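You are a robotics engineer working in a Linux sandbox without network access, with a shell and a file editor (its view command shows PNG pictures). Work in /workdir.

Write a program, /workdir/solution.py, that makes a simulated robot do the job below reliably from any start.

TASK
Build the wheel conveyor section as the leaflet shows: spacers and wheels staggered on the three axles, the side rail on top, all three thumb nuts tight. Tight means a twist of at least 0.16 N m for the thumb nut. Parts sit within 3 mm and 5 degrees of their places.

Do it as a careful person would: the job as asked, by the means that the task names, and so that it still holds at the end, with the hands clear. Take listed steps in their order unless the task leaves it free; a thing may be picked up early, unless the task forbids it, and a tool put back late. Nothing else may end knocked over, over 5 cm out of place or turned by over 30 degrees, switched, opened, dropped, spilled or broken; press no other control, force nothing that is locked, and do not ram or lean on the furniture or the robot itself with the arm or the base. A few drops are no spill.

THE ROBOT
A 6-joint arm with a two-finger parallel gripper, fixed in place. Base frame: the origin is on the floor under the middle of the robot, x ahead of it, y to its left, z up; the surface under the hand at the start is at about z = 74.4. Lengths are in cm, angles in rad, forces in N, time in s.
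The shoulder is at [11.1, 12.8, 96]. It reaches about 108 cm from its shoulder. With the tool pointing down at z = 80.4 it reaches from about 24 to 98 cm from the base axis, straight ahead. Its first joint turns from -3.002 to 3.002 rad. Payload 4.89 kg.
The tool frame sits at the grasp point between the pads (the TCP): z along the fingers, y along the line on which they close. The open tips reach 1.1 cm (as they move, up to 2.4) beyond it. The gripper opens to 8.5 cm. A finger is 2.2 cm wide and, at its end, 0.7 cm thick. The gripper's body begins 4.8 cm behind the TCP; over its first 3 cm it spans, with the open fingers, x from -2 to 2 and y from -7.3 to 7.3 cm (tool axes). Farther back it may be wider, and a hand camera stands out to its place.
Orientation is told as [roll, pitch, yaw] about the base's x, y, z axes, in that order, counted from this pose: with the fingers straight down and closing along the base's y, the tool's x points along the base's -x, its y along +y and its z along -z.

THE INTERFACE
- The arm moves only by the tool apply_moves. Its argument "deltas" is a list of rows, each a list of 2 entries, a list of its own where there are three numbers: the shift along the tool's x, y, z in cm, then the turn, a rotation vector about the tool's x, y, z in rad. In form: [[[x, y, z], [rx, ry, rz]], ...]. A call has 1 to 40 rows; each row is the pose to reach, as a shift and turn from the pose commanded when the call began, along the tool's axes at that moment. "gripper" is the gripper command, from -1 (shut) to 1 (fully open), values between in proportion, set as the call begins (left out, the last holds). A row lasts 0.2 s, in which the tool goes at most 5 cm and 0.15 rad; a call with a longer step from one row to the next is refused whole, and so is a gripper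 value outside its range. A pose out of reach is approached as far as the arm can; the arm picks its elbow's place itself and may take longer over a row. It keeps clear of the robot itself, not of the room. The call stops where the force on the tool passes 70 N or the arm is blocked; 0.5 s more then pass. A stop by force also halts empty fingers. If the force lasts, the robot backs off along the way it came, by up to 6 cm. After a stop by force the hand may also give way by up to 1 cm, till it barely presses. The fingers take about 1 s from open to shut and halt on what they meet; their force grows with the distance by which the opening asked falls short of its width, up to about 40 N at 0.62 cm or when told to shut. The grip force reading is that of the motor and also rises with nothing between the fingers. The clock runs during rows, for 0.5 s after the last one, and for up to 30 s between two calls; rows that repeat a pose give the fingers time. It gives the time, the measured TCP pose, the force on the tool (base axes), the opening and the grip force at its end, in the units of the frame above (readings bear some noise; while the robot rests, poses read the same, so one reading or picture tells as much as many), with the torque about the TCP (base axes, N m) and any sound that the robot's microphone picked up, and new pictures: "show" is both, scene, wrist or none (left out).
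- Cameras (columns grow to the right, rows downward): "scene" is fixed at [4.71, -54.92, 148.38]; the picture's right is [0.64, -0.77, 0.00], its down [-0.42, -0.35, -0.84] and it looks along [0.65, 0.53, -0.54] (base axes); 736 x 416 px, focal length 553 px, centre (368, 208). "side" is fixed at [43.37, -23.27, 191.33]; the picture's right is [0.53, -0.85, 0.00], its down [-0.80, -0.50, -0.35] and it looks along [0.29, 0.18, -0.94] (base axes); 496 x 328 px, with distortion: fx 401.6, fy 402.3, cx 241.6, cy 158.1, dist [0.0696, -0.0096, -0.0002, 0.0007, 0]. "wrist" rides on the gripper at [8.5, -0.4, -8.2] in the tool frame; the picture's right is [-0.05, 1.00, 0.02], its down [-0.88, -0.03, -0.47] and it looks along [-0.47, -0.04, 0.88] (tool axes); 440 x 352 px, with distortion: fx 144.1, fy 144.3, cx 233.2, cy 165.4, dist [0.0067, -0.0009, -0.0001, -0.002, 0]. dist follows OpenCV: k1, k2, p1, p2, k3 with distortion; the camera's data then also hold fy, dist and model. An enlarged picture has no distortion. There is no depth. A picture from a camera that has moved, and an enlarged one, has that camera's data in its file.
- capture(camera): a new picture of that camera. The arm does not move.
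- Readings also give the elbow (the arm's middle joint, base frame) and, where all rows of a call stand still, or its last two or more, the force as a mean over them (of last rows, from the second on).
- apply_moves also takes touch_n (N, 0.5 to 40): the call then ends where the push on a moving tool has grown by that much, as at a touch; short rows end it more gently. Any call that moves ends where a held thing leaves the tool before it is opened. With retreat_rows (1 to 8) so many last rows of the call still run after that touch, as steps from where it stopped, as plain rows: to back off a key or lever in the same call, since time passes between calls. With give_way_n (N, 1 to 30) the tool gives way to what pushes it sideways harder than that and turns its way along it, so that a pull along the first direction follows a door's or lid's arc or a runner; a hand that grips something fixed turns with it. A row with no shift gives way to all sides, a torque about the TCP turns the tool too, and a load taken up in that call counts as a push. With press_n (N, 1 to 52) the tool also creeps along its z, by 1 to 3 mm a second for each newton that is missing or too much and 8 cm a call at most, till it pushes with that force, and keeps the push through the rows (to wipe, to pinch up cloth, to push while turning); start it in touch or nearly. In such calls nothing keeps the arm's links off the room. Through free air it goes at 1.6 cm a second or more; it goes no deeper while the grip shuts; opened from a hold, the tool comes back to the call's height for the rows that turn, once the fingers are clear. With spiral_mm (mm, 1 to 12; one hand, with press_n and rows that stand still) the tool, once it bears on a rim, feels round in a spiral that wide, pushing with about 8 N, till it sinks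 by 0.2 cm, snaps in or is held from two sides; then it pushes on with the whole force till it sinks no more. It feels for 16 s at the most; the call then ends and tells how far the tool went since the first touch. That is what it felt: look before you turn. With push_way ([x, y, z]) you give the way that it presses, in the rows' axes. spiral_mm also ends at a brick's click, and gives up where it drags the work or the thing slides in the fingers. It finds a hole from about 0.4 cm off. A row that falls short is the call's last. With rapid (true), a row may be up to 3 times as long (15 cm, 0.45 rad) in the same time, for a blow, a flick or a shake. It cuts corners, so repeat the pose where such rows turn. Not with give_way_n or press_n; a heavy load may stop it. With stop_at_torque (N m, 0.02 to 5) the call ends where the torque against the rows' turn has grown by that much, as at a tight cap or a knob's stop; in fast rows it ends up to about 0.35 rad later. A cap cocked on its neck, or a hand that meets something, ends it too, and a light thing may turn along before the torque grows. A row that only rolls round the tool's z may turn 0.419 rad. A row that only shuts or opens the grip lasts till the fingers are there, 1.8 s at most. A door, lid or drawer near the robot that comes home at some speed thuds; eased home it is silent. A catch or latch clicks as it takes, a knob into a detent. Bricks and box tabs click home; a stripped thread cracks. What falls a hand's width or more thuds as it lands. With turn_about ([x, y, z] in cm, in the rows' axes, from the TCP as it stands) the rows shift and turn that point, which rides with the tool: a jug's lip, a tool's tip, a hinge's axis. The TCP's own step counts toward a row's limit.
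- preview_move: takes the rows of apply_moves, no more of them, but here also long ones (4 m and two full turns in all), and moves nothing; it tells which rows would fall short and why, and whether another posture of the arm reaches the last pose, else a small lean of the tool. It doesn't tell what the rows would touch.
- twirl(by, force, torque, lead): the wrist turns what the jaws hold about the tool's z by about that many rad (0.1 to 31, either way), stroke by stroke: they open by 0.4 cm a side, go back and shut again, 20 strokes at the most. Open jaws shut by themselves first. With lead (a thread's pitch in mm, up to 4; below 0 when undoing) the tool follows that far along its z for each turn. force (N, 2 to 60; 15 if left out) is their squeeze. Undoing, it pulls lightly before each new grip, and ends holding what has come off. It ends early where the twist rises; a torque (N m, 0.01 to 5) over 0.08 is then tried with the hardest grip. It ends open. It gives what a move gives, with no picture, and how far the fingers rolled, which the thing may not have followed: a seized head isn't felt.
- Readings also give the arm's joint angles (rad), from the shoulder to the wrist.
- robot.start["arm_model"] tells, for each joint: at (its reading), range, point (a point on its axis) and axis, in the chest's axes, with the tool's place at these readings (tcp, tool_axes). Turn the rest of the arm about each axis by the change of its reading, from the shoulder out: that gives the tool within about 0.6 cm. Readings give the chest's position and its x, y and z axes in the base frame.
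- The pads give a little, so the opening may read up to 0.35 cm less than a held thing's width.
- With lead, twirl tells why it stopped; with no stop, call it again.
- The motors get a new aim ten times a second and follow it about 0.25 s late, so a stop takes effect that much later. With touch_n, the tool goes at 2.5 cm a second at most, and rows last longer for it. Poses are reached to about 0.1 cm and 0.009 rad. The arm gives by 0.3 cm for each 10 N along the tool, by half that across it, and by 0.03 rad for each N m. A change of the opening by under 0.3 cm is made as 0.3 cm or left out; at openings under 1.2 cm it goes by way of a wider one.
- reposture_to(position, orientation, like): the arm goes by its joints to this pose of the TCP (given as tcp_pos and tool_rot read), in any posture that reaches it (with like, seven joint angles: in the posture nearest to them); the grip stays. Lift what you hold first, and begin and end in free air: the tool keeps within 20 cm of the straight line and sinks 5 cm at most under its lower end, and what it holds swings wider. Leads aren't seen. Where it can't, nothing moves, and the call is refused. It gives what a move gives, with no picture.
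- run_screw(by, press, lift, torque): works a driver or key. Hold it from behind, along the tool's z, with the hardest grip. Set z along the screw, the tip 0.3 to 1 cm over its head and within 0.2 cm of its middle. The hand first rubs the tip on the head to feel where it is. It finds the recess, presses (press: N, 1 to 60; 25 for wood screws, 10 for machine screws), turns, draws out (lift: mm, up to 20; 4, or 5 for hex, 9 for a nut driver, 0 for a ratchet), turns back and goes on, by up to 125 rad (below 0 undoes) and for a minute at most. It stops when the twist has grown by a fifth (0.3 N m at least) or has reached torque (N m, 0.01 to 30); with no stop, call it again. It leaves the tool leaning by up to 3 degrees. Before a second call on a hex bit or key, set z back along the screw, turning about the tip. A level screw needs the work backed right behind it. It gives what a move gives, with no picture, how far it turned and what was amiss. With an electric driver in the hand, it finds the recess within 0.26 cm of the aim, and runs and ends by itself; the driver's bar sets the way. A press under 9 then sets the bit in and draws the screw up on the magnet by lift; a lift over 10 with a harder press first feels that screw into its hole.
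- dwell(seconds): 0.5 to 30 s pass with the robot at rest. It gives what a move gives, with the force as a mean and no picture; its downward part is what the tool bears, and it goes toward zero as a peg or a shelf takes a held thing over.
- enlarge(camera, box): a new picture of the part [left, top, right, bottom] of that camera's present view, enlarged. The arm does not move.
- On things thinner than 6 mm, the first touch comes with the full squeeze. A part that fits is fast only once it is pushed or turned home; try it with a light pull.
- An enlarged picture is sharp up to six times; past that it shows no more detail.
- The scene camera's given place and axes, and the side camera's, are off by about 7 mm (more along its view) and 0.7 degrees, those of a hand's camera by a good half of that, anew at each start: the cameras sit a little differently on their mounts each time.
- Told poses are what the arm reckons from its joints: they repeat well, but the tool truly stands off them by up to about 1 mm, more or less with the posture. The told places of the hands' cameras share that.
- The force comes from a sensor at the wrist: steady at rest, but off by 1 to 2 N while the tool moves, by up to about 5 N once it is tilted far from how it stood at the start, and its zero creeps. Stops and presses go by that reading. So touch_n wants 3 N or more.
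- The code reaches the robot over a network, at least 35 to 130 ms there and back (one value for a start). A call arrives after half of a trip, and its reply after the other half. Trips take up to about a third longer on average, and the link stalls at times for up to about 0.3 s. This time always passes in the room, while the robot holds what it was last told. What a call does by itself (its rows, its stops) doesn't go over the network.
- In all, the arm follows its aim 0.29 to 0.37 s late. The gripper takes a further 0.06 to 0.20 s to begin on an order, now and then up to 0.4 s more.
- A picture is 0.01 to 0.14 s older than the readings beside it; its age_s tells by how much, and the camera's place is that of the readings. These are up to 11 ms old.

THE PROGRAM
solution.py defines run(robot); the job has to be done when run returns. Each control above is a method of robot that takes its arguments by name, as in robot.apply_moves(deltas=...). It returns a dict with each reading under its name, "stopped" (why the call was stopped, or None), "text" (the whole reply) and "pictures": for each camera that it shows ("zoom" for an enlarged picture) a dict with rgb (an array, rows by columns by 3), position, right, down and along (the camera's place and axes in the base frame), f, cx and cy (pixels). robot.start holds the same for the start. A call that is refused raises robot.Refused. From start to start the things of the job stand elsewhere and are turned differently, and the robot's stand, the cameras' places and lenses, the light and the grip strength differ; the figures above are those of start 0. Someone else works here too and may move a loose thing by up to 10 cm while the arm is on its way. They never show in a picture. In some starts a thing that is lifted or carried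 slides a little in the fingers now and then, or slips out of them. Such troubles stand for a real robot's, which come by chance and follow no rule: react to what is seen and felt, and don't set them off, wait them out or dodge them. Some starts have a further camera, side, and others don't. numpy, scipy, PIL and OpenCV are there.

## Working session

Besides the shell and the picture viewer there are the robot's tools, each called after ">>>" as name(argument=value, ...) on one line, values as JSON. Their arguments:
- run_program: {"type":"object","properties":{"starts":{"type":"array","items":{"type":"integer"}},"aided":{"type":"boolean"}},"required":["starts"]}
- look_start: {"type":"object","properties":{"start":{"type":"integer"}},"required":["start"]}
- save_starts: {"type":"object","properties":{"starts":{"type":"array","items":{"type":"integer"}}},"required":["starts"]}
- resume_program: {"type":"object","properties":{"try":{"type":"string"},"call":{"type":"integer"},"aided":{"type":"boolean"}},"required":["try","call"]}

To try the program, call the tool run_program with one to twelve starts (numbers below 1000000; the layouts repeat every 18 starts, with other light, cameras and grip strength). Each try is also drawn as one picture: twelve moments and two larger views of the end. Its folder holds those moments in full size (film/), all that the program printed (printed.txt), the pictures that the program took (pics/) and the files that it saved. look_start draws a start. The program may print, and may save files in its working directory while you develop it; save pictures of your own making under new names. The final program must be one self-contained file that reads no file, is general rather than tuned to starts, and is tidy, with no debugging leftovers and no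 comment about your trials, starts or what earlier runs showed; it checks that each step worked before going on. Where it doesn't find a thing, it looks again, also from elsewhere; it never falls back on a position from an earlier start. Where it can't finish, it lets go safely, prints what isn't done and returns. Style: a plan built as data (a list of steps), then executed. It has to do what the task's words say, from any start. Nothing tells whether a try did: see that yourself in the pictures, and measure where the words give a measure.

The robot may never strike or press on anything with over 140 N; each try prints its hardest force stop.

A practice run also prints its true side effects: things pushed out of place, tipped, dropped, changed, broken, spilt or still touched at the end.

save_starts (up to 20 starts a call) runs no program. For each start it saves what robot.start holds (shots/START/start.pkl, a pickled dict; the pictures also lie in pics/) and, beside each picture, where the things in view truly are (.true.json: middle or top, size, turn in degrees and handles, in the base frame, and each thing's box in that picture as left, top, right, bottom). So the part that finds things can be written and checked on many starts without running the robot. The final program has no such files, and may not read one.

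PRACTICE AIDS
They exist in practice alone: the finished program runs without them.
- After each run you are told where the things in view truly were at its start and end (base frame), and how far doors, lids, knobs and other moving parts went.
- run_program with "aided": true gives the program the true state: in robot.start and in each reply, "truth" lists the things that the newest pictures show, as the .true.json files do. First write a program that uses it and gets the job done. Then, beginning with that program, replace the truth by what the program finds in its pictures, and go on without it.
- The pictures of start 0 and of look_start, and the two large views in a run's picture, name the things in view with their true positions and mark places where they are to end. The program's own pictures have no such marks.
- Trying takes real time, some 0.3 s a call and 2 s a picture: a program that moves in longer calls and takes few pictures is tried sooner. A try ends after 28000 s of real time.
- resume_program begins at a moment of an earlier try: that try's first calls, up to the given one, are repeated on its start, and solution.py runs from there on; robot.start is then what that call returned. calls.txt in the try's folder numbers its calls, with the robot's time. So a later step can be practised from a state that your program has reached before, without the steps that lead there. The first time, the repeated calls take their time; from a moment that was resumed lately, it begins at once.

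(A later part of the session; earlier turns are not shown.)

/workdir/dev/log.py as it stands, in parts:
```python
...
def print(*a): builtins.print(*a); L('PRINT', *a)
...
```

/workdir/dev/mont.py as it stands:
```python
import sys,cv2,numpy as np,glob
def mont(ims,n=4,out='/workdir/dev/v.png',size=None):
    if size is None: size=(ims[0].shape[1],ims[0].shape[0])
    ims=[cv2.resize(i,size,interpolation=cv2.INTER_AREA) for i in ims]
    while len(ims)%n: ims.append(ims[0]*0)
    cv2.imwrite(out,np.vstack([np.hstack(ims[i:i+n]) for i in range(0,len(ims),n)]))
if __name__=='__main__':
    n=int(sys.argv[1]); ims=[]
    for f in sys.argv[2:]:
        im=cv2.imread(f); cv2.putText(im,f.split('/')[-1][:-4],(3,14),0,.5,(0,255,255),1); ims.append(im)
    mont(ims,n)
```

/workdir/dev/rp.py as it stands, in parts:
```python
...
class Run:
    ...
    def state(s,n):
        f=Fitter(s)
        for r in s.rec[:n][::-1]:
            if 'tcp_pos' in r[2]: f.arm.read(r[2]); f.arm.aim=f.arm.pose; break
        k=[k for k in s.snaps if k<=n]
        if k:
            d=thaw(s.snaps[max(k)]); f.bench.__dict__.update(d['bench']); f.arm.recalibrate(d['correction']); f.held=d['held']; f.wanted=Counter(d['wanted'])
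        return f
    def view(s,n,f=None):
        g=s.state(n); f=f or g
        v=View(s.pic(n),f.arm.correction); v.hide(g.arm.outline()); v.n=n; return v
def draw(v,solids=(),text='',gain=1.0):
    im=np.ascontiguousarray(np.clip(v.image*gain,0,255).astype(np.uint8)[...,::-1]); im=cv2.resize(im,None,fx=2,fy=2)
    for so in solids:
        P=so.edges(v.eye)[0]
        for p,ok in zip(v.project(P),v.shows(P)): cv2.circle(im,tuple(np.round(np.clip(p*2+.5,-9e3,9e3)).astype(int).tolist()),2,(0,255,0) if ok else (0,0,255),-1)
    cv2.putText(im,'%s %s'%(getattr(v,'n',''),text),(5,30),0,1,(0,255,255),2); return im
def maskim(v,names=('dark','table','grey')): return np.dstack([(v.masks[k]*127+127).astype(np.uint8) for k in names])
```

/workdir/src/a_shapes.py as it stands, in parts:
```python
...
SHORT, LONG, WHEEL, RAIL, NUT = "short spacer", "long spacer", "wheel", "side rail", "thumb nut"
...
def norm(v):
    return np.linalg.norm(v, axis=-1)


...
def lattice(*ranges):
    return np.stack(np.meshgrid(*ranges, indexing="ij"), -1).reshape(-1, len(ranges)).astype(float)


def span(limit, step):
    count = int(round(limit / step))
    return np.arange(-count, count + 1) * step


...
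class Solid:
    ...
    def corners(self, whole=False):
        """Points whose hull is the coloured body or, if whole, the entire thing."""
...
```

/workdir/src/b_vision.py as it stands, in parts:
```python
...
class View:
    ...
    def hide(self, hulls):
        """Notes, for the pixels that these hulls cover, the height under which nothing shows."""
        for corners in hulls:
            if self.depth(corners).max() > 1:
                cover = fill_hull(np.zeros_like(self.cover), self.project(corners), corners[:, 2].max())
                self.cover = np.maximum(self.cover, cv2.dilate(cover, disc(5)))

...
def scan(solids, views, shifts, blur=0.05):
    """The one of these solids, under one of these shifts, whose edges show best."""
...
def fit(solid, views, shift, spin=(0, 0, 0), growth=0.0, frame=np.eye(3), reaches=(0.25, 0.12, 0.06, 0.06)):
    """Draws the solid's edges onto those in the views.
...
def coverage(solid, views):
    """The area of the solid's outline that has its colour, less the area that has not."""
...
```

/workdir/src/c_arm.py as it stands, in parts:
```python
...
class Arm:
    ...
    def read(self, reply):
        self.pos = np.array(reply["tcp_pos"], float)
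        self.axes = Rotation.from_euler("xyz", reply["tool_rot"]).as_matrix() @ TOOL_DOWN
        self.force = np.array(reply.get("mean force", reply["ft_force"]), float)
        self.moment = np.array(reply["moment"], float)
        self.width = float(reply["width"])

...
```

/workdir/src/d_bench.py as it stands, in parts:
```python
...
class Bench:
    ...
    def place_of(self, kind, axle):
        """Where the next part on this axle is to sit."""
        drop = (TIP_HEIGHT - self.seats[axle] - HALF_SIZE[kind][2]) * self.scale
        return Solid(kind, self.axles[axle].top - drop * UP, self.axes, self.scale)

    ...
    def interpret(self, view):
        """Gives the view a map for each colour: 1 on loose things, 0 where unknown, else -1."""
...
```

>>> run_program(starts=[20,21,22,23,24,25,26,27])

```text
start 20: the program crashed; ended at 861 s after 743 calls; force stops 0; side effects: skate long is still touched; picture: runs/015_start20/film.png
truly, at the start (base frame, cm): short spacer middle [3.2, 69.9, 75.0], turned -90.0 degrees; skate wheel middle [50.0, 64.1, 75.1], turned -129.0 degrees; long spacer middle [64.4, 51.1, 76.2], turned -149.0 degrees; skate wheel middle [79.3, 25.8, 75.1], turned 146.0 degrees; long spacer middle [35.9, 44.0, 76.2], turned 172.0 degrees; long spacer middle [66.9, 24.7, 76.2], turned -92.0 degrees; skate wheel middle [70.9, 48.8, 75.1], turned 87.0 degrees; long spacer middle [59.0, 59.0, 76.2], turned -36.0 degrees; skate wheel middle [0.7, 78.7, 75.1], turned 39.0 degrees; short spacer middle [64.4, 54.6, 75.0], turned 155.0 degrees; short spacer middle [53.1, 69.2, 75.0], turned -26.0 degrees; skate wheel middle [22.6, 68.0, 75.1], turned 46.0 degrees; long spacer middle [53.2, 35.5, 76.2], turned 151.0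 degrees; skate wheel middle [41.5, 82.3, 75.1], turned -129.0 degrees; long spacer middle [58.8, 51.7, 76.2], turned -170.0 degrees; side rail middle [23.3, 82.5, 74.9], turned 162.0 degrees
truly, at the end (base frame, cm): short spacer middle [3.2, 69.9, 75.0], turned -90.0 degrees; skate wheel middle [53.5, 47.3, 79.5], turned -100.0 degrees; long spacer middle [47.6, 52.1, 84.6], turned -156.0 degrees; skate wheel middle [79.3, 25.8, 75.1], turned 146.0 degrees; long spacer middle [35.9, 44.0, 76.2], turned 172.0 degrees; long spacer middle [66.9, 24.7, 76.2], turned -92.0 degrees; skate wheel middle [47.5, 52.2, 81.9], turned 118.0 degrees; long spacer middle [47.6, 52.0, 96.4], turned -29.0 degrees; skate wheel middle [0.7, 78.7, 75.1], turned 39.0 degrees; short spacer middle [53.5, 47.3, 78.0], turned 108.0 degrees; short spacer middle [41.6, 57.0, 78.0], turned -36.0 degrees; skate wheel middle [41.7, 57.0, 79.5], turned 45.0 degrees; long spacer middle [53.6, 47.3, 82.2], turned 86.0 degrees; skate wheel middle [41.5, 82.3, 75.1], turned -129.0 degrees; long spacer middle [47.6, 52.1, 79.2], turned -159.0 degrees; side rail middle [23.3, 82.5, 74.9], turned 162.0 degrees
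put a short spacer on the right axle (layer 1): the short spacer is no longer where it was
put a short spacer on the left axle (layer 1): the short spacer is no longer where it was
put a long spacer on the middle axle (layer 3): the long spacer is not on the axle
put a long spacer on the middle axle (layer 3): the long spacer hangs on the axle
put a long spacer on the middle axle (layer 3): the long spacer hangs on the axle
Traceback (most recent call last):
  File "solution.py", line 1535, in run
    try: _run(_Rob(robot))
         ~~~~^^^^^^^^^^^^^
  File "solution.py", line 1472, in run
    if not carry_out(step, fitter):
           ~~~~~~~~~^^^^^^^^^^^^^^
  File "solution.py", line 1531, in carry_out
    _F[0] = fitter; L('STEP', step.goal); return _co(step, fitter)
                                                 ~~~^^^^^^^^^^^^^^
  File "solution.py", line 1460, in carry_out
    step.action(fitter, *step.arguments)
    ~~~~~~~~~~~^^^^^^^^^^^^^^^^^^^^^^^^^
  File "solution.py", line 1357, in mount
    self.thread(axle)
    ~~~~~~~~~~~^^^^^^
  File "solution.py", line 1321, in thread
    self.check_grip()
    ~~~~~~~~~~~~~~~^^
  File "solution.py", line 1509, in g
    n = len(_rec); r = f(s, *a, **k); L(' ', name, show(s, a, r, len(_rec) - n)); return r
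                       ~^^^^^^^^^^^^
  File "solution.py", line 1285, in check_grip
    view = arm.look(part.centre + (part.kind == RAIL) * 6 * arm.axes[:, 0], min(norm(part.half) + 1.2, 7))
  File "solution.py", line 631, in look
    return self.picture([*(middle - half), *(middle + half)])
           ~~~~~~~~~~~~^^^^^^^^^^^^^^^^^^^^^^^^^^^^^^^^^^^^^^
  File "solution.py", line 615, in picture
    view = View(self.robot.enlarge(camera="wrist", box=box)["pictures"]["zoom"], self.correction)
                ~~~~~~~~~~~~~~~~~~^^^^^^^^^^^^^^^^^^^^^^^^^
  File "solution.py", line 1500, in call
    if _npic[0] > _MAXPIC: raise RuntimeError('too many pictures')
                           ^^^^^^^^^^^^^^^^^^^^^^^^^^^^^^^^^^^^^^^
RuntimeError: too many pictures

start 21: the program ran to its end; ended at 1298 s after 561 calls; force stops 0; side effects: none; picture: runs/015_start21/film.png
truly, at the start (base frame, cm): short spacer middle [64.6, -50.0, 74.4], turned -137.0 degrees; skate wheel middle [94.6, -39.7, 74.5], turned 112.0 degrees; long spacer middle [43.4, -19.3, 75.6], turned -5.0 degrees; skate wheel middle [62.3, 35.1, 74.5], turned 164.0 degrees; long spacer middle [69.1, -40.7, 75.6], turned 76.0 degrees; long spacer middle [60.8, -50.5, 75.6], turned 176.0 degrees; skate wheel middle [60.7, -68.3, 74.5], turned 65.0 degrees; long spacer middle [79.0, -51.5, 75.6], turned 124.0 degrees; skate wheel middle [61.0, -2.0, 74.5], turned 40.0 degrees; short spacer middle [52.4, -9.6, 74.4], turned -117.0 degrees; short spacer middle [63.3, -22.6, 74.4], turned -25.0 degrees; skate wheel middle [52.1, -36.4, 74.5], turned 38.0 degrees; long spacer middle [48.4, -33.7, 75.6], turned 28.0 degrees; skate wheel middle [58.1, 20.4, 74.5], turned -167.0 degrees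; long spacer middle [74.7, -45.4, 75.6], turned 125.0 degrees; side rail middle [67.5, 4.7, 74.3], turned 176.0 degrees
truly, at the end (base frame, cm): short spacer middle [70.9, -16.7, 87.4], turned -135.0 degrees; skate wheel middle [71.7, -9.5, 78.7], turned 99.0 degrees; long spacer middle [71.7, -9.5, 86.3], turned -5.0 degrees; skate wheel middle [71.6, -9.6, 83.7], turned 162.0 degrees; long spacer middle [70.9, -16.7, 78.4], turned 70.0 degrees; long spacer middle [71.7, -9.5, 81.2], turned 173.0 degrees; skate wheel middle [70.9, -16.7, 86.0], turned 67.0 degrees; long spacer middle [70.1, -23.9, 86.3], turned 119.0 degrees; skate wheel middle [70.1, -23.8, 78.7], turned -5.0 degrees; skate wheel middle [70.9, -16.7, 80.9], turned 70.0 degrees; long spacer middle [71.0, -16.7, 83.5], turned 22.0 degrees; skate wheel middle [70.1, -23.8, 83.7], turned -167.0 degrees; long spacer middle [70.1, -23.8, 81.2], turned 119.0 degrees; side rail middle [70.9, -16.6, 88.6], turned -96.0 degrees; thumb nut middle [71.7, -9.6, 90.2], turned -146.0 degrees; thumb nut middle [70.1, -23.8, 90.2], turned 10.0 degrees
put a short spacer on the left axle (layer 1): the fingers didn't come round the short spacer
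The conveyor section is built and its thumb nuts are tight.

start 22: the program ran to its end; ended at 895 s after 585 calls; force stops 0; side effects: none; picture: runs/015_start22/film.png
truly, at the start (base frame, cm): short spacer middle [39.0, 6.3, 74.3], turned 48.0 degrees; skate wheel middle [39.2, -17.3, 74.4], turned -173.0 degrees; long spacer middle [48.7, -25.3, 75.5], turned 108.0 degrees; skate wheel middle [48.1, 17.3, 74.4], turned 59.0 degrees; long spacer middle [44.6, 4.4, 75.5], turned -159.0 degrees; long spacer middle [66.4, -19.8, 75.5], turned 25.0 degrees; skate wheel middle [53.5, -20.3, 74.4], turned -42.0 degrees; long spacer middle [69.3, 0.4, 75.5], turned 62.0 degrees; skate wheel middle [58.1, -24.6, 74.4], turned 74.0 degrees; short spacer middle [48.8, 29.7, 74.3], turned 163.0 degrees; short spacer middle [30.1, 10.7, 74.3], turned 37.0 degrees; skate wheel middle [60.7, -47.4, 74.4], turned -92.0 degrees; long spacer middle [49.8, 3.8, 75.5], turned -132.0 degrees; skate wheel middle [70.6, 34.5, 74.4], turned 5.0 degrees; long spacer middle [52.8, -35.7, 75.5], turned 95.0 degrees; side rail middle [62.3, 36.3, 74.2], turned -94.0 degrees
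truly, at the end (base frame, cm): short spacer middle [56.1, 11.4, 77.3], turned 43.0 degrees; skate wheel middle [56.1, -3.5, 84.0], turned -171.0 degrees; long spacer middle [56.1, -3.5, 86.7], turned 111.0 degrees; skate wheel middle [56.1, -3.5, 78.7], turned 56.0 degrees; long spacer middle [56.1, -3.5, 81.4], turned -152.0 degrees; long spacer middle [56.0, 11.4, 81.4], turned 21.0 degrees; skate wheel middle [56.0, 4.0, 81.1], turned -139.0 degrees; long spacer middle [56.1, 4.0, 83.7], turned 17.0 degrees; skate wheel middle [56.1, 11.4, 78.7], turned 78.0 degrees; short spacer middle [56.1, -3.4, 77.3], turned 164.0 degrees; short spacer middle [30.1, 10.7, 74.3], turned 37.0 degrees; skate wheel middle [56.0, 11.4, 84.0], turned -90.0 degrees; long spacer middle [56.1, 3.9, 78.4], turned -123.0 degrees; skate wheel middle [56.0, 4.0, 86.4], turned 6.0 degrees; long spacer middle [52.8, -35.7, 75.5], turned 95.0 degrees; side rail middle [62.3, 36.3, 74.2], turned -94.0 degrees
put a short spacer on the right axle (layer 1): the short spacer didn't go onto the axle
put a short spacer on the right axle (layer 1): the short spacer didn't go onto the axle
put a short spacer on the middle axle (layer 5): a pose was out of reach
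put a short spacer on the middle axle (layer 5): a pose was out of reach
put a short spacer on the middle axle (layer 5): a pose was out of reach
put a short spacer on the middle axle (layer 5): a pose was out of reach
put a short spacer on the middle axle (layer 5): a pose was out of reach
put a short spacer on the middle axle (layer 5): a pose was out of reach
put a short spacer on the middle axle (layer 5): a pose was out of reach
put a short spacer on the middle axle (layer 5): a pose was out of reach
Not done: put a short spacer on the middle axle (layer 5); put a long spacer on the left axle (layer 5); put the side rail on top; set a thumb nut on the right axle; tighten the right thumb nut; set a thumb nut on the middle axle; tighten the middle thumb nut; set a thumb nut on the left axle; tighten the left thumb nut

start 23: the program ran to its end; ended at 1359 s after 604 calls; force stops 0; side effects: none; picture: runs/015_start23/film.png
truly, at the start (base frame, cm): short spacer middle [62.1, -6.0, 74.4], turned -67.0 degrees; skate wheel middle [45.7, -17.8, 74.5], turned 69.0 degrees; long spacer middle [72.6, -38.4, 75.5], turned -56.0 degrees; skate wheel middle [62.9, -1.1, 74.5], turned -26.0 degrees; long spacer middle [62.8, -52.5, 75.5], turned 172.0 degrees; long spacer middle [62.4, -48.2, 75.5], turned 175.0 degrees; skate wheel middle [59.5, -31.2, 74.5], turned -47.0 degrees; long spacer middle [75.8, -16.0, 75.5], turned -5.0 degrees; skate wheel middle [78.4, -7.6, 74.5], turned 165.0 degrees; short spacer middle [70.2, -66.4, 74.4], turned -169.0 degrees; short spacer middle [54.4, 27.2, 74.4], turned 58.0 degrees; skate wheel middle [54.1, -14.2, 74.5], turned -73.0 degrees; long spacer middle [75.3, -31.8, 75.5], turned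 153.0 degrees; skate wheel middle [55.6, 17.6, 74.5], turned -36.0 degrees; long spacer middle [76.5, -24.2, 75.5], turned 125.0 degrees; side rail middle [89.0, 11.1, 74.3], turned -66.0 degrees
truly, at the end (base frame, cm): short spacer middle [68.7, -23.8, 77.2], turned 28.0 degrees; skate wheel middle [69.5, -16.6, 86.1], turned 69.0 degrees; long spacer middle [70.4, -9.3, 81.3], turned -66.0 degrees; skate wheel middle [69.5, -16.6, 81.0], turned -22.0 degrees; long spacer middle [70.4, -9.3, 86.4], turned 172.0 degrees; long spacer middle [68.7, -23.8, 86.4], turned -120.0 degrees; skate wheel middle [70.4, -9.2, 78.7], turned -57.0 degrees; long spacer middle [69.6, -16.6, 78.4], turned 30.0 degrees; skate wheel middle [68.8, -23.8, 78.7], turned -177.0 degrees; short spacer middle [69.5, -16.6, 87.6], turned -160.0 degrees; short spacer middle [70.4, -9.3, 77.2], turned 47.0 degrees; skate wheel middle [68.7, -23.8, 83.8], turned -54.0 degrees; long spacer middle [69.6, -16.6, 83.6], turned 160.0 degrees; skate wheel middle [70.4, -9.3, 83.8], turned -34.0 degrees; long spacer middle [68.7, -23.8, 81.3], turned -58.0 degrees; side rail middle [69.5, -16.6, 88.8], turned 84.0 degrees
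put a short spacer on the right axle (layer 1): the short spacer is no longer where it was
put a wheel on the left axle (layer 4): the fingers didn't come round the wheel
The conveyor section is built and its thumb nuts are tight.

start 24: the program ran to its end; ended at 1211 s after 529 calls; force stops 0; side effects: none; picture: runs/015_start24/film.png
truly, at the start (base frame, cm): short spacer middle [62.8, -35.4, 75.3], turned 176.0 degrees; skate wheel middle [91.7, 7.2, 75.4], turned -67.0 degrees; long spacer middle [68.4, -10.7, 76.5], turned -155.0 degrees; skate wheel middle [90.5, -19.5, 75.4], turned 166.0 degrees; long spacer middle [87.5, -15.3, 76.5], turned 176.0 degrees; long spacer middle [87.8, -5.3, 76.5], turned 86.0 degrees; skate wheel middle [57.6, 12.7, 75.4], turned -135.0 degrees; long spacer middle [67.1, -25.2, 76.5], turned 151.0 degrees; skate wheel middle [65.0, 14.9, 75.4], turned -64.0 degrees; short spacer middle [81.4, -38.5, 75.3], turned 134.0 degrees; short spacer middle [63.0, -8.1, 75.3], turned -175.0 degrees; skate wheel middle [84.1, 11.7, 75.4], turned 87.0 degrees; long spacer middle [57.3, -29.5, 76.5], turned 161.0 degrees; skate wheel middle [87.3, 20.7, 75.4], turned 119.0 degrees; long spacer middle [90.4, -27.6, 76.5], turned -60.0 degrees; side rail middle [76.5, 36.7, 75.2], turned 12.0 degrees
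truly, at the end (base frame, cm): skate wheel middle [77.7, 0.3, 84.7], turned -72.0 degrees; long spacer middle [77.7, 0.2, 82.1], turned -148.0 degrees; skate wheel middle [77.0, 14.7, 84.7], turned 104.0 degrees; long spacer middle [77.3, 7.5, 84.4], turned -149.0 degrees; long spacer middle [77.3, 7.5, 79.3], turned 72.0 degrees; skate wheel middle [77.3, 7.5, 87.0], turned -132.0 degrees; long spacer middle [77.0, 14.7, 82.1], turned 175.0 degrees; skate wheel middle [76.9, 14.7, 79.6], turned -68.0 degrees; skate wheel middle [77.7, 0.2, 79.6], turned 84.0 degrees; long spacer middle [77.0, 14.7, 87.2], turned 160.0 degrees; skate wheel middle [77.4, 7.5, 81.9], turned 122.0 degrees; long spacer middle [77.7, 0.3, 87.2], turned -64.0 degrees; side rail middle [77.3, 7.6, 89.6], turned 93.0 degrees; thumb nut middle [77.0, 14.7, 91.2], turned -135.0 degrees; thumb nut middle [77.7, 0.3, 91.2], turned -74.0 degrees; thumb nut middle [77.3, 7.5, 91.2], turned 92.0 degrees
The conveyor section is built and its thumb nuts are tight.

start 25: the program ran to its end; ended at 1312 s after 589 calls; force stops 0; side effects: none; picture: runs/015_start25/film.png
truly, at the start (base frame, cm): short spacer middle [44.8, -28.4, 73.7], turned -152.0 degrees; skate wheel middle [42.9, 3.9, 73.8], turned -126.0 degrees; long spacer middle [68.4, -16.4, 74.8], turned -137.0 degrees; skate wheel middle [57.2, -37.1, 73.8], turned 116.0 degrees; long spacer middle [56.4, -47.7, 74.8], turned -134.0 degrees; long spacer middle [70.1, -33.8, 74.8], turned 12.0 degrees; skate wheel middle [56.3, 23.5, 73.8], turned 55.0 degrees; long spacer middle [48.5, -33.5, 74.8], turned -61.0 degrees; skate wheel middle [42.3, 20.3, 73.8], turned 59.0 degrees; short spacer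 middle [43.7, -48.9, 73.7], turned 31.0 degrees; short spacer middle [65.0, -20.9, 73.7], turned -18.0 degrees; skate wheel middle [66.5, -5.3, 73.8], turned 49.0 degrees; long spacer middle [69.1, -45.5, 74.8], turned 161.0 degrees; skate wheel middle [57.4, 32.8, 73.8], turned 177.0 degrees; long spacer middle [72.9, -19.2, 74.8], turned -166.0 degrees; side rail middle [66.6, 15.7, 73.6], turned -67.0 degrees
truly, at the end (base frame, cm): skate wheel middle [58.0, -8.6, 80.2], turned -127.0 degrees; long spacer middle [58.1, -8.6, 77.7], turned -115.0 degrees; skate wheel middle [58.0, -1.4, 77.9], turned 111.0 degrees; long spacer middle [57.9, -1.4, 85.6], turned -115.0 degrees; long spacer middle [58.0, -1.4, 80.5], turned 17.0 degrees; skate wheel middle [58.2, -15.8, 83.0], turned 55.0 degrees; long spacer middle [58.0, -8.6, 82.8], turned -63.0 degrees; skate wheel middle [58.0, -8.6, 85.3], turned 59.0 degrees; short spacer middle [58.1, -8.6, 86.7], turned -44.0 degrees; short spacer middle [58.1, -15.8, 76.5], turned -40.0 degrees; skate wheel middle [58.1, -15.8, 77.9], turned -145.0 degrees; long spacer middle [58.2, -15.8, 85.6], turned 158.0 degrees; skate wheel middle [57.9, -1.4, 83.0], turned 176.0 degrees; long spacer middle [58.1, -15.9, 80.5], turned -148.0 degrees; side rail middle [58.0, -8.6, 88.0], turned 90.0 degrees; thumb nut middle [58.1, -8.6, 89.6], turned 86.0 degrees
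The conveyor section is built and its thumb nuts are tight.

start 26: the program ran to its end; ended at 758 s after 462 calls; force stops 0; side effects: none; picture: runs/015_start26/film.png
truly, at the start (base frame, cm): short spacer middle [62.6, 67.7, 74.9], turned 160.0 degrees; skate wheel middle [5.2, 76.2, 75.0], turned -48.0 degrees; long spacer middle [46.9, 69.5, 76.2], turned 158.0 degrees; skate wheel middle [-42.0, 60.3, 75.0], turned 86.0 degrees; long spacer middle [31.4, 64.2, 76.2], turned 16.0 degrees; long spacer middle [23.2, 39.8, 76.2], turned -133.0 degrees; skate wheel middle [-19.9, 51.9, 75.0], turned 120.0 degrees; long spacer middle [47.8, 44.0, 76.2], turned 88.0 degrees; skate wheel middle [60.1, 42.8, 75.0], turned 74.0 degrees; short spacer middle [12.1, 68.5, 74.9], turned 100.0 degrees; short spacer middle [55.5, 57.0, 74.9], turned -143.0 degrees; skate wheel middle [22.7, 73.9, 75.0], turned -160.0 degrees; long spacer middle [33.2, 74.3, 76.2], turned -116.0 degrees; skate wheel middle [40.6, 67.5, 75.0], turned 180.0 degrees; long spacer middle [36.0, 59.1, 76.2], turned -98.0 degrees; side rail middle [-22.3, 69.4, 74.8], turned -6.0 degrees
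truly, at the end (base frame, cm): short spacer middle [12.4, 59.6, 89.8], turned 163.0 degrees; skate wheel middle [12.4, 59.7, 82.4], turned -52.0 degrees; long spacer middle [20.6, 60.3, 88.5], turned 161.0 degrees; skate wheel middle [4.2, 59.0, 85.6], turned 85.0 degrees; long spacer middle [12.4, 59.7, 79.5], turned 68.0 degrees; long spacer middle [4.2, 59.0, 82.7], turned -136.0 degrees; skate wheel middle [20.6, 60.4, 85.6], turned 120.0 degrees; long spacer middle [17.4, 51.9, 75.1], turned 122.0 degrees; skate wheel middle [12.4, 59.7, 88.2], turned 75.0 degrees; short spacer middle [20.6, 60.3, 78.2], turned 122.0 degrees; short spacer middle [4.2, 59.1, 78.2], turned -152.0 degrees; skate wheel middle [20.5, 60.4, 79.8], turned -163.0 degrees; long spacer middle [12.4, 59.7, 85.3], turned -110.0 degrees; skate wheel middle [4.2, 59.1, 79.8], turned -130.0 degrees; long spacer middle [20.6, 60.3, 82.7], turned -157.0 degrees; side rail middle [-22.3, 69.4, 74.8], turned -6.0 degrees
put a long spacer on the left axle (layer 5): stopped in row 15: the held thing left the tool
put a long spacer on the left axle (layer 5): the fingers didn't come round the long spacer
put a long spacer on the left axle (layer 5): the fingers didn't come round the long spacer
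put a long spacer on the left axle (layer 5): the fingers didn't come round the long spacer
put a long spacer on the left axle (layer 5): the fingers didn't come round the long spacer
put a long spacer on the left axle (layer 5): the fingers didn't come round the long spacer
put a long spacer on the left axle (layer 5): the fingers didn't come round the long spacer
put a long spacer on the left axle (layer 5): the fingers didn't come round the long spacer
Not done: put a long spacer on the left axle (layer 5); put the side rail on top; set a thumb nut on the right axle; tighten the right thumb nut; set a thumb nut on the middle axle; tighten the middle thumb nut; set a thumb nut on the left axle; tighten the left thumb nut

start 27: the program ran to its end; ended at 1437 s after 575 calls; force stops 0; side effects: none; picture: runs/015_start27/film.png
truly, at the start (base frame, cm): short spacer middle [44.4, 44.6, 73.7], turned 35.0 degrees; skate wheel middle [34.5, 70.4, 73.8], turned -161.0 degrees; long spacer middle [75.7, 39.6, 74.9], turned -13.0 degrees; skate wheel middle [45.3, 32.8, 73.8], turned -59.0 degrees; long spacer middle [61.0, 5.5, 74.9], turned -108.0 degrees; long spacer middle [74.2, 3.8, 74.9], turned 155.0 degrees; skate wheel middle [55.2, 10.9, 73.8], turned -138.0 degrees; long spacer middle [61.8, 45.4, 74.9], turned 43.0 degrees; skate wheel middle [58.9, 50.3, 73.8], turned -168.0 degrees; short spacer middle [55.2, 33.6, 73.7], turned -30.0 degrees; short spacer middle [59.8, 30.0, 73.7], turned 148.0 degrees; skate wheel middle [84.2, 32.8, 73.8], turned -149.0 degrees; long spacer middle [81.6, 6.9, 74.9], turned -176.0 degrees; skate wheel middle [44.8, 84.0, 73.8], turned 21.0 degrees; long spacer middle [71.9, 21.5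, 74.9], turned -65.0 degrees; side rail middle [42.1, 70.7, 73.6], turned -51.0 degrees
truly, at the end (base frame, cm): skate wheel middle [60.8, 37.9, 83.6], turned -154.0 degrees; long spacer middle [60.7, 37.9, 80.9], turned -14.0 degrees; skate wheel middle [55.7, 43.6, 80.6], turned -63.0 degrees; long spacer middle [50.6, 49.3, 80.9], turned -88.0 degrees; long spacer middle [60.8, 38.0, 86.3], turned 154.0 degrees; skate wheel middle [55.7, 43.6, 86.0], turned -118.0 degrees; long spacer middle [55.7, 43.6, 77.9], turned 7.0 degrees; skate wheel middle [60.7, 38.0, 78.2], turned -168.0 degrees; skate wheel middle [50.5, 49.3, 78.2], turned -155.0 degrees; long spacer middle [50.6, 49.3, 86.3], turned -173.0 degrees; skate wheel middle [50.6, 49.3, 83.6], turned 24.0 degrees; long spacer middle [55.7, 43.7, 83.3], turned -21.0 degrees; side rail middle [55.6, 43.6, 88.8], turned -48.0 degrees; thumb nut middle [60.7, 38.0, 90.5], turned 122.0 degrees; thumb nut middle [50.6, 49.3, 90.5], turned -82.0 degrees; thumb nut middle [55.7, 43.6, 90.5], turned -108.0 degrees
put a wheel on the middle axle (layer 4): stopped in row 6: the held thing left the tool
The conveyor section is built and its thumb nuts are tight.
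```

```bash
cd /workdir; tail -qn1 runs/015*/log.txt; grep -h -E "  measure_axles|  calibrate|  find_leaflet" runs/015*/log.txt | sed 's/array//g' | cut -c1-200; echo; grep -B12 -m1 "not on the axle" runs/015_start20/log.txt | tail -5| cut -c1-200; echo;  sed -n '/STEP put a short spacer on the right/,/STEP put a long/p' runs/015_start22/log.txt | grep -v "refit\|look_around" | cut -c1-200;  grep -B3 -m1 "out of reach" runs/015_start22/log.txt | cut -c1-200; echo; grep -A12 -m1 "left the tool" runs/015_start26/log.txt | cut -c1-200
```

```text
[743 p481 t861] END real 678 cpu 148
[561 p146 t1298] END real 804 cpu 23
[585 p129 t895] END real 595 cpu 20
[604 p183 t1359] END real 869 cpu 36
[529 p160 t1211] END real 785 cpu 23
[589 p159 t1312] END real 839 cpu 26
[462 p162 t758] END real 482 cpu 28
[575 p156 t1437] END real 862 cpu 24
[14 p4 t31]   find_leaflet (2, [(([-12.38, -24.74,   0.  ]), 41.03682776551732)])
[84 p65 t71]   calibrate (([ 0.23, -0.21, -0.47, -8.52,  1.  ,  2.16]), 1.0049280960482978)
[86 p66 t76]   measure_axles ([(([53.53, 47.29, 92.4 ]), 0.79), (([47.6 , 52.13, 92.34]), 0.85), (([41.65, 56.97, 92.34]), 0.84)], 1.008335524680318, [18.06, 17.99, 17.99])
[14 p4 t30]   find_leaflet (2, [(([ 12.5 , -20.62,   0.  ]), 45.75961255028255)])
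[68 p49 t66]   calibrate (([ 0.24,  0.12, -0.47, -8.3 , -0.97,  3.71]), 0.9452699982679733)
[70 p50 t70]   measure_axles ([(([ 70.08, -23.93,  90.74]), 0.86), (([ 70.87, -16.77,  90.75]), 0.85), (([71.65, -9.62, 90.75]), 0.86)], 0.9472264082377082, [17.98, 17.99, 17.99])
[14 p4 t30]   find_leaflet (2, [(([  9.5 , -23.77,   0.  ]), 44.077921706850624)])
[71 p52 t65]   calibrate (([-0.69, -0.51, -0.21, -3.37, -2.  , -2.68]), 0.980776990060774)
[73 p53 t70]   measure_axles ([(([56.11, -3.51, 91.35]), 0.91), (([56.08,  3.94, 91.36]), 0.92), (([56.04, 11.4 , 91.37]), 0.88)], 0.9812024862939939, [18.0, 18.01, 18.02])
[14 p4 t31]   find_leaflet (2, [(([ -7.12, -23.35,   0.  ]), 47.41514726911315)])
[81 p62 t70]   calibrate (([-0.3 , -0.15,  0.26,  2.66,  3.6 ,  1.24]), 0.9579377726591478)
[83 p63 t75]   measure_axles ([(([ 68.75, -23.87,  91.03]), 0.88), (([ 69.58, -16.62,  91.02]), 0.86), (([70.41, -9.38, 91.01]), 0.84)], 0.9593180051609932, [18.05, 18.04, 18.03])
[14 p4 t30]   find_leaflet (2, [(([  3.  , -25.35,   0.  ]), 46.007245765629506)])
[85 p66 t67]   calibrate (([-0.08,  0.47,  0.53, -1.21, -1.8 ,  2.73]), 0.9490055021037177)
[87 p67 t72]   measure_axles ([(([77.69,  0.27, 91.77]), 0.92), (([77.32,  7.5 , 91.78]), 0.88), (([76.95, 14.71, 91.8 ]), 0.9)], 0.9516056928147107, [17.98, 17.99, 18.01])
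[14 p4 t31]   find_leaflet (2, [(([ -0.12, -24.46,   0.  ]), 40.11053580764594)])
[84 p65 t70]   calibrate (([-0.03,  0.45, -0.21,  6.65,  5.61,  2.61]), 0.9484688846969251)
[86 p66 t75]   measure_axles ([(([ 58.11, -15.82,  90.19]), 0.95), (([58.03, -8.6 , 90.17]), 0.95), (([57.95, -1.38, 90.17]), 0.95)], 0.949520167929215, [18.04, 18.02, 18.03])
[14 p4 t32]   find_leaflet (2, [(([  3.38, -28.44,   0.  ]), 40.8320618760118)])
[82 p63 t71]   calibrate (([ 0.71,  0.07,  0.09,  1.55,  3.64, -4.38]), 1.0788521935973652)
[84 p64 t76]   measure_axles ([(([20.54, 60.31, 93.66]), 0.93), (([12.35, 59.64, 93.64]), 0.94), (([ 4.14, 58.97, 93.65]), 0.93)], 1.0825516602054022, [18.01, 17.99, 18.0])
[14 p4 t32]   find_leaflet (2, [(([  6.63, -27.75,   0.  ]), 45.14387232258454)])
[76 p57 t71]   calibrate (([ 0.54,  0.55, -0.38, -0.25, -9.32, -2.53]), 1.0004121119684857)
[78 p58 t77]   measure_axles ([(([60.75, 37.99, 91.2 ]), 0.87), (([55.7 , 43.66, 91.2 ]), 0.93), (([50.64, 49.32, 91.2 ]), 0.93)], 0.9990436650109311, [18.15, 18.15, 18.16])

[243 p110 t333]   check_grip (<long spacer [-0.06 -0.05  1.56] ax[ 0.01 -0.   -1.  ] s1.001 q0.00>, 1.68, 'yaw 0.00 tilt 0.01')
[245 p110 t338]   feel_down (1, array([0., 0., 0.]), array([-0.04, -0.02, -2.27]), array([0.8, 0. , 0.4]))
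[245 p110 t338]   stroke 7.618338154296705
[254 p113 t352]   on_axle (7, None)
[254 p113 t352] PRINT put a long spacer on the middle axle (layer 3): the long spacer is not on the axle

[82 p61 t73] STEP put a short spacer on the right axle (layer 1)
[82 p61 t73]   choose (<short spacer [48.82 29.69 74.37] ax[0. 0. 1.] s0.981 q0.98>, 'yaw -0.00 tilt 0.00', 3.4)
[90 p63 t91]   take (<short spacer [0.02 0.   1.9 ] ax[-0. -0. -1.] s0.975 q0.00>, 1.64)
[92 p64 t95]    grip q 0.9485213507499014
[92 p64 t95]   check_grip (<short spacer [ 0.18 -0.03  1.84] ax[ 0. -0. -1.] s0.975 q0.00>, 1.64, 'yaw -0.00 tilt 0.00')
[94 p64 t100]    stop stopped in row 12: the force on the tool changed b [56.26, -3.46, 92.43] [-0.3, 0.3, 0.3] 1.64
[131 p64 t151] PRINT put a short spacer on the right axle (layer 1): the short spacer didn't go onto the axle
[133 p64 t159]    stop stopped in row 13: the force on the tool changed b [48.9, 29.66, 76.22] [0.2, 0.5, 0.7] 1.64
[138 p65 t166]   choose (<short spacer [48.87 29.67 74.37] ax[0. 0. 1.] s0.981 q0.94>, 'yaw -0.00 tilt 0.00', 3.4)
[146 p67 t180]   take (<short spacer [0.   0.   1.98] ax[-0. -0. -1.] s0.975 q0.00>, 1.64)
[148 p68 t184]    grip q 0.9448248057493142
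[148 p68 t184]   check_grip (<short spacer [ 0.06 -0.02  1.91] ax[ 0. -0. -1.] s0.975 q0.00>, 1.64, 'yaw -0.00 tilt 0.00')
[151 p68 t189]    stop stopped in row 5: the force on the tool changed by [56.14, -3.49, 93.98] [-1.2, 0.0, 0.6] 1.64
[153 p68 t193]    stop stopped in row 8: the force on the tool changed by [56.13, -3.47, 92.5] [-0.3, 0.1, 0.1] 1.64
[190 p68 t244] PRINT put a short spacer on the right axle (layer 1): the short spacer didn't go onto the axle
[192 p68 t252]    stop stopped in row 13: the force on the tool changed b [48.73, 29.67, 76.34] [0.2, 0.4, 0.8] 1.64
[197 p69 t259]   choose (<short spacer [48.83 29.73 74.37] ax[0. 0. 1.] s0.981 q0.97>, 'yaw -0.00 tilt 0.00', 3.4)
[205 p71 t273]   take (<short spacer [-0.15  0.    1.91] ax[ 0.01  0.   -1.  ] s0.975 q0.00>, 1.64)
[207 p72 t277]    grip q 0.9696980777426042
[207 p72 t277]   check_grip (<short spacer [-0.07 -0.04  1.85] ax[ 0.01  0.   -1.  ] s0.975 q0.00>, 1.64, 'yaw 0.00 tilt 0.01')
[211 p72 t283]    stop stopped in row 5: the force on the tool changed by [56.07, -3.55, 93.97] [0.0, 0.2, 0.7] 1.64
[214 p72 t288]   feel_down (4, array([-0.15, -0.08,  0.  ]), array([-0.11, -0.08, -2.12]), array([-0.1,  0.7,  0.3]))
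[214 p72 t288]   stroke 6.75864546984679
[219 p73 t297]   on_axle (3, (array([-0.01,  0.04, -0.03]), 0.75))
[219 p73 t297] STEP put a long spacer on the middle axle (layer 1)
[544 p121 t833] STEP put a short spacer on the middle axle (layer 5)
[544 p121 t833]   choose (<short spacer [30.16 10.75 74.37] ax[0. 0. 1.] s0.981 q0.99>, 'yaw -0.00 tilt 0.00', 3.4)
[547 p122 t838]   refit <short spacer [30.08 10.71 74.37] ax[0. 0. 1.] s0.981 q0.94>
[548 p122 t840] PRINT put a short spacer on the middle axle (layer 5): a pose was out of reach

[393 p140 t611]    stop stopped in row 15: the held thing left the tool; t [15.55, 55.15, 96.23] [-0.1, -0.1, -0.2] 0.0
[393 p140 t611]     ['heard: thud']
[393 p140 t611] PRINT put a long spacer on the left axle (layer 5): stopped in row 15: the held thing left the tool
[398 p141 t618]   choose (<long spacer [17.33 51.86 75.13] ax[0.85 0.53 0.  ] s1.083 q0.95>, 'yaw -1.09 tilt 0.62', 3.5)
[401 p142 t624]   refit <long spacer [17.29 51.8  75.13] ax[0.85 0.52 0.  ] s1.083 q0.79>
[403 p143 t628]   refit None
[403 p143 t628] PRINT put a long spacer on the left axle (layer 5): the fingers didn't come round the long spacer
[407 p144 t636]   choose (<long spacer [17.31 51.8  75.13] ax[0.85 0.53 0.  ] s1.083 q1.00>, 'yaw -1.09 tilt 0.62', 3.5)
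[410 p145 t644]   refit <long spacer [17.28 51.82 75.13] ax[0.85 0.53 0.  ] s1.083 q0.81>
[412 p146 t648]   refit None
[412 p146 t648] PRINT put a long spacer on the left axle (layer 5): the fingers didn't come round the long spacer
[416 p147 t656]   choose (<long spacer [17.33 51.79 75.13] ax[0.85 0.53 0.  ] s1.083 q0.96>, 'yaw -1.09 tilt 0.62', 3.5)
[419 p148 t663]   refit <long spacer [17.26 51.78 75.13] ax[0.85 0.52 0.  ] s1.083 q0.79>
```

```bash
cd /workdir/dev && cat > t1.py <<'E'
from rp import *
ims=[]
R=Run('015_start20')
for n in [c for c in R.calls if 246<c<=254]:
    f=R.state(n); b=f.bench; v=R.view(n); v.hide([o.corners() for o in b.mounted]); p=fit(b.place_of(LONG,1),[v],(0.03, 0.03, 0.1), reaches=(0.1, 0.06, 0.06)); print(p)
    ims+=[draw(v,[p] if len(ims)!=1 else [],'%.2f'%p.quality)]
R=Run('015_start26')
for n in (401,403):
    f=R.state(n); b=f.bench; v=b.interpret(R.view(n)); part=[p for p in b.loose if p.kind==LONG][0]
    shifts = lattice(span(0.6, 0.1), span(0.6, 0.1), [0])
    p=fit(scan([part], [v], shifts, blur=0.08), [v], (0.3, 0.3, 0), (0, 0, 0.1)); print(p,coverage(p,[v]))
    ims+=[draw(v,[p],'%.2f'%p.quality)]
ims+=[maskim(v)]
mont(ims,3,size=(440,352))
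R=Run('015_start22')
for a,b in ((93,112),(152,162)):
  for n in range(a,b): r=R.rec[n-1][2]; print(n,r['tcp_pos'],r.get('mean force'),end='; ')
print(R.rec[547][2]['text'])
E
python3 t1.py
```

```text
<long spacer [47.61 52.13 84.7 ] ax[0. 0. 1.] s1.008 q0.38>
<long spacer [47.57 52.14 84.69] ax[0. 0. 1.] s1.008 q0.36>
<long spacer [47.61 52.14 84.7 ] ax[0. 0. 1.] s1.008 q0.24>
<long spacer [17.29 51.8  75.13] ax[0.85 0.52 0.  ] s1.083 q0.79> 7.056639226863307
<long spacer [16.98 51.7  75.13] ax[0.85 0.53 0.  ] s1.083 q0.51> -4.165684482013783
93 [56.26, -3.46, 94.41] [0.19, 0.57, 0.1]; 94 [56.26, -3.46, 92.43] None; 95 [56.26, -3.46, 92.43] [-1.21, 0.6, 5.34]; 96 [56.26, -3.46, 92.43] [-1.2, 0.6, 5.36]; 97 [56.26, -3.47, 92.43] [-2.89, 3.03, 8.09]; 98 [56.26, -3.47, 92.43] [-2.95, 3.13, 8.19]; 99 [56.27, -3.47, 92.43] [-4.5, -0.1, 8.21]; 100 [56.27, -3.46, 92.43] [-4.52, -0.18, 8.21]; 101 [56.26, -3.47, 92.43] [-1.76, 0.76, 7.89]; 102 [56.25, -3.47, 92.43] [0.7, 1.61, 7.56]; 103 [56.25, -3.48, 92.43] [0.92, 1.6, 7.49]; 104 [56.26, -3.49, 92.43] [-2.51, 2.86, 8.32]; 105 [56.26, -3.5, 92.43] [-2.57, 2.78, 8.34]; 106 [56.27, -3.5, 92.43] [-5.6, 2.07, 8.85]; 107 [56.27, -3.5, 92.43] [-5.6, 1.94, 8.92]; 108 [56.26, -3.5, 92.43] [-4.54, -0.2, 8.58]; 109 [56.26, -3.49, 92.43] [-4.55, -0.2, 8.53]; 110 [56.26, -3.48, 92.43] [-3.37, -2.42, 8.2]; 111 [56.26, -3.48, 92.43] [-3.34, -2.28, 8.21]; 152 [56.12, -3.48, 93.79] [-2.08, 0.17, 3.66]; 153 [56.13, -3.47, 92.5] None; 154 [56.13, -3.46, 92.5] [-4.06, -0.27, 5.12]; 155 [56.13, -3.46, 92.5] [-2.0, 1.08, 7.24]; 156 [56.13, -3.48, 92.5] [-3.05, 3.19, 7.58]; 157 [56.13, -3.48, 92.5] [-5.76, 2.33, 8.0]; 158 [56.13, -3.48, 92.5] [-4.7, 0.14, 7.75]; 159 [56.13, -3.48, 92.5] [-4.63, 0.07, 7.72]; 160 [56.13, -3.48, 92.5] [-2.41, 0.85, 7.37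]; 161 [56.13, -3.48, 92.5] [-1.97, 1.05, 7.21]; time_s: 840.5
tcp_pos: [30.16, 10.74, 79.92]
tool_rot: [0.0, -0.002, 0.005]
ft_force: [-0.6, 0.6, 0.2]
moment: [-0.1, -0.11, -0.01]
width: 3.4
finger_force: 0.2
joint angles: [-0.113, -0.168, 0.0, 2.779, 2.611, 1.571, -0.119]
elbow: [-1.02, 1.5, 137.91]
out of reach, approached as far as the arm can: row 8 (row 8: the arm would meet the robot's body; short by 0.4 cm and 0.0 rad)
joints allow a turn about the tool's z of: [3.142, -2.793]
chest position: [0.0, -0.01, 96.01]
chest axes: [[1.0, 0.0, 0.0], [0.0, 1.0, 0.0], [0.0, 0.0, 1.0]]
```

View /workdir/dev/v.png

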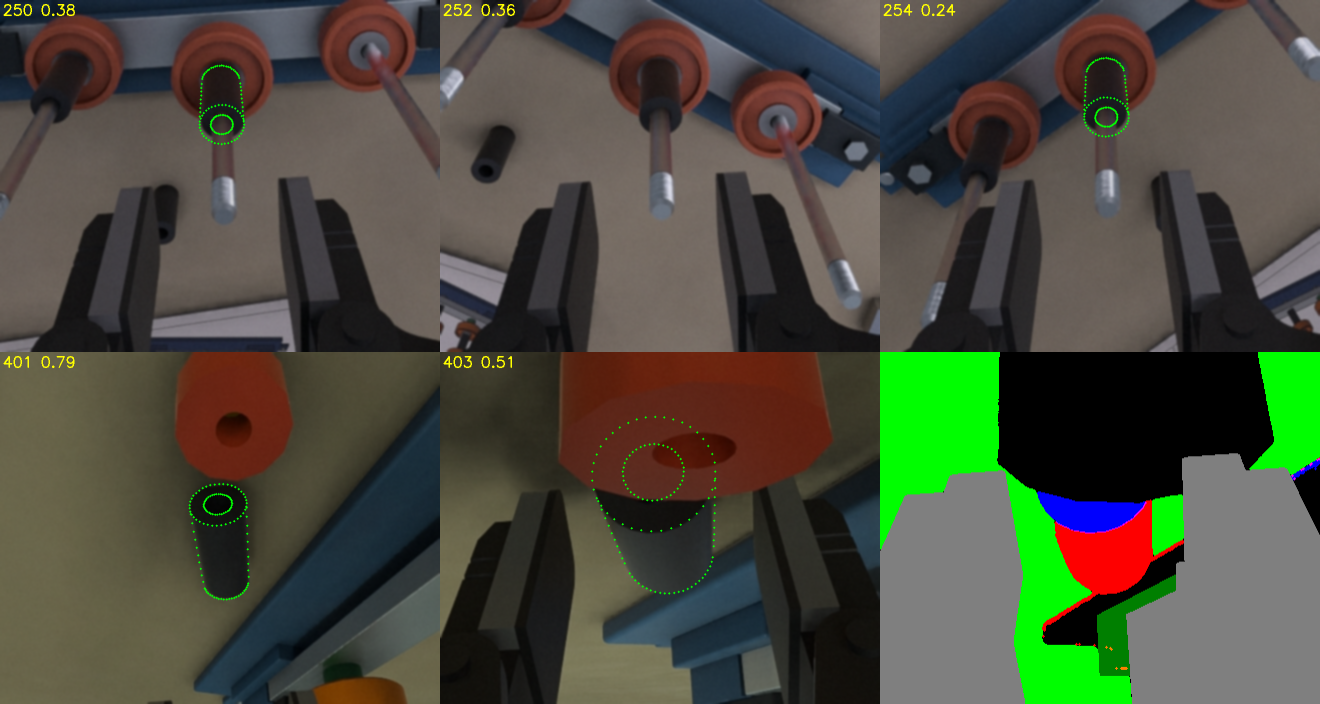

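```bash
cd /workdir/dev && cat > t1.py <<'E'
from rp import *
ims=[]
R=Run('015_start20'); print(pickle.load(open('../data/k20.pkl','rb'))[0][:6]*[1,1,1,1e3,1e3,1e3])
V=[]
for n in [c for c in R.calls if 246<c<=254]:
    f=R.state(n); b=f.bench; v=R.view(n); V.append(v)
    for so in (b.place_of(LONG,1),b.mounted[4],b.axles[1]):
        p=fit(scan([so],[v],lattice(span(.4,.04),span(.4,.04),[0])),[v],(0.3, 0.3, 0), reaches=(0.1, 0.06, 0.06)); print(n,so.kind,p.centre-so.centre,round(p.quality,2),end=' | ')
    print()
for so in (b.place_of(LONG,1),b.mounted[4],b.axles[1]):
    p=fit(scan([so],V,lattice(span(.3,.06),span(.3,.06),span(.6,.1))),V,(0.3, 0.3, .3), reaches=(0.1, 0.06, 0.06)); print(so,p)
# settling: told camera place in the first and the last picture of each stand
for s in (20,21,22,26):
  R=Run('015_start%d'%s); out=[]
  for n in R.calls[1:70]:
    if n-1 not in R.file and n+3 in R.file and n+1 in R.file and n+2 in R.file:
        a,c=[list(R.rec[k-1][2]['pictures'].values())[0] for k in (n,n+3)]; out.append(norm(np.array(a['position'])-c['position']))
  print(s,np.array(out))
E
python3 t1.py; grep -h "  on_axle" ../runs/015_start2[0157]/log.txt | sed 's/.*array(//; s/))$//' | tr '\n' ' ' | cut -c1-3000
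```

```text
[ 0.25 -0.18 -0.46 -7.07  0.81  0.39]
250 long spacer [-0.14 -0.15  0.  ] 0.53 | 250 wheel [-0.11 -0.04  0.  ] 0.65 | 250 axle [-0.01 -0.    0.  ] 0.86 | 
252 long spacer [-0.07 -0.12  0.  ] 0.76 | 252 wheel [-0.05 -0.03  0.  ] 0.65 | 252 axle [0.   0.03 0.  ] 0.96 | 
254 long spacer [-0.14 -0.1   0.  ] 0.5 | 254 wheel [-0.11 -0.01  0.  ] 0.67 | 254 axle [ 0.01 -0.02  0.  ] 0.91 | 
<long spacer [47.6  52.13 84.67] ax[0. 0. 1.] s1.008 q0.00> <long spacer [47.54 52.07 84.53] ax[0. 0. 1.] s1.008 q0.61>
<wheel [47.6  52.13 81.95] ax[0. 0. 1.] s1.008 q0.00> <wheel [47.55 52.14 81.8 ] ax[0. 0. 1.] s1.008 q0.67>
<axle [47.6  52.13 84.85] ax[0. 0. 1.] s1.005 q0.85> <axle [47.59 52.12 84.89] ax[0. 0. 1.] s1.005 q0.88>
20 [0.01 0.02 0.01 0.01 0.01 0.   0.01 0.01 0.01 0.01]
21 [0.   0.   0.01 0.02 0.01 0.   0.01 0.01 0.  ]
22 [0.01 0.01 0.01 0.   0.   0.01 0.01 0.   0.01 0.01]
26 [0.01 0.01 0.01 0.01 0.01 0.   0.01 0.01 0.01 0.01]
[-0.02,  0.  , -0.09]), 0.73 [ 0.  , -0.04, -0.18]), 0.72 [-0.01, -0.03, -0.1 ]), 0.76 [-0.01, -0.  , -0.14]), 0.9 [-0.04,  0.01, -0.15]), 0.85 [ 0.02, -0.03, -0.11]), 0.89 [ 0.02, -0.05, -0.08]), 0.64 [254 p113 t352]   on_axle (7, None) [ 0.01, -0.01,  3.56]), 0.65 [ 0.04, -0.02,  3.57]), 0.67 [-0.  , -0.02, -0.07]), 0.82 [0.02, 0.03, 0.02]), 0.63 [-0.01, -0.06, -0.07]), 0.81 [-0.  , -0.01, -0.09]), 0.91 [ 0.01, -0.01, -0.1 ]), 0.9 [-0.04, -0.01, -0.16]), 0.91 [ 0.  ,  0.05, -0.06]), 0.7 [ 0.01, -0.02, -0.04]), 0.7 [-0.01,  0.03, -0.15]), 0.73 [-0.02,  0.02, -0.15]), 0.89 [-0.02, -0.06, -0.17]), 0.89 [-0.02, -0.05, -0.16]), 0.9 [-0.  , -0.05, -0.12]), 0.69 [-0.  , -0.  , -0.18]), 0.84 [ 0.01,  0.  , -0.11]), 0.81 [-0.01,  0.04, -0.21]), 0.82 [ 0.03, -0.01,  0.52]), 0.95 [ 0.03, -0.02,  0.18]), 0.93 [ 0.04,  0.01, -0.08]), 0.95 [ 0.04, -0.04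,  0.57]), 0.94 [0.06, 0.01, 0.19]), 0.97 [ 0.02, -0.04, -0.09]), 0.94 [ 0.02, -0.08,  0.51]), 0.96 [ 0.02, -0.05,  0.19]), 0.96 [ 0.02, -0.06, -0.1 ]), 0.96 [-0.04, -0.  , -0.09]), 0.75 [-0.05,  0.01, -0.09]), 0.73 [-0.02, -0.01, -0.13]), 0.8 [-0.02,  0.02, -0.15]), 0.9 [-0.03, -0.03, -0.15]), 0.89 [-0.02,  0.03, -0.13]), 0.91 [-0.07, -0.01, -0.16]), 0.79 [-0.06,  0.03, -0.15]), 0.75 [ 0.02, -0.01, -0.05]), 0.75 [ 0.  ,  0.05, -0.14]), 0.9 [-0.03, -0.03, -0.18]), 0.92 [-0.03, -0.01, -0.19]), 0.91 [ 0.02, -0.02, -0.09]), 0.83 [-0.  ,  0.02, -0.14]), 0.88 [-0.07, -0.03, -0.22]), 0.87 [-0.02,  0.03, -0.18]), 0.89 [ 0.01, -0.02,  0.56]), 0.98 [0.04, 0.01, 0.16]), 0.98 [-0.  , -0.  , -0.13]), 0.97 [0.03, 0.02, 0.56]), 0.98 [0.02, 0.03, 0.17]), 0.98 [ 0.02, -0.01, -0.12]), 0.98 [0.02, 0.02, 0.55]), 0.96 [0.02, 0.01, 0.17]), 0.98 [ 0.01, -0.01, -0.12]), 0.98 [ 0.05, -0.07, -0.05]), 0.79 [ 0.  , -0.03, -0.12]), 0.68 [ 0.01, -0.03, -0.09]), 0.84 [ 0.  ,  0.05, -0.06]), 0.89 [ 0.03, -0.04, -0.14]), 0.89 [-0.07,  0.02, -0.19]), 0.91 [-0.02, -0.03, -0.2 ]), 0.73 [-0.03,  0.04, -0.08]), 0.78 [-0.02,  0.  , -0.11]), 0.76 [ 0.06, -0.05, -0.15]), 0.88 [ 0.  ,  0.01, -0.16]), 0.91 [-0.01,  0.01, -0.15]), 0.89 [-0.03, -0.02, -0.17]), 0.78 [-0.03, -0.01, -0.11]), 0.63 [-0.06, -0.04, -0.19]), 0.65 [-0.06, -0.05, -0.16]), 0.8 [ 0.03, -0.01,  0.7 ]), 0.97 [0.02, 0.01, 0.3 ]), 0.98 [ 0.03,  0.  , -0.02]), 0.96 [ 0.03, -0.01, -0.13]), 0.93 [0.04, 0.  , 0.7 ]), 0.96 [ 0.03, -0.01,  0.33]), 0.95 [ 0.02,  0.  , -0.02]), 0.96 [ 0.01,  0.01, -0.14]), 0.97 [0.02, 0.01, 0.72]), 0.97 [-0.01,  0.02,  0.35]), 0.96 [ 0.01,  0.03, -0.06]), 0.97 [ 0.  ,  0.01, -0.12]), 0.95 
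```

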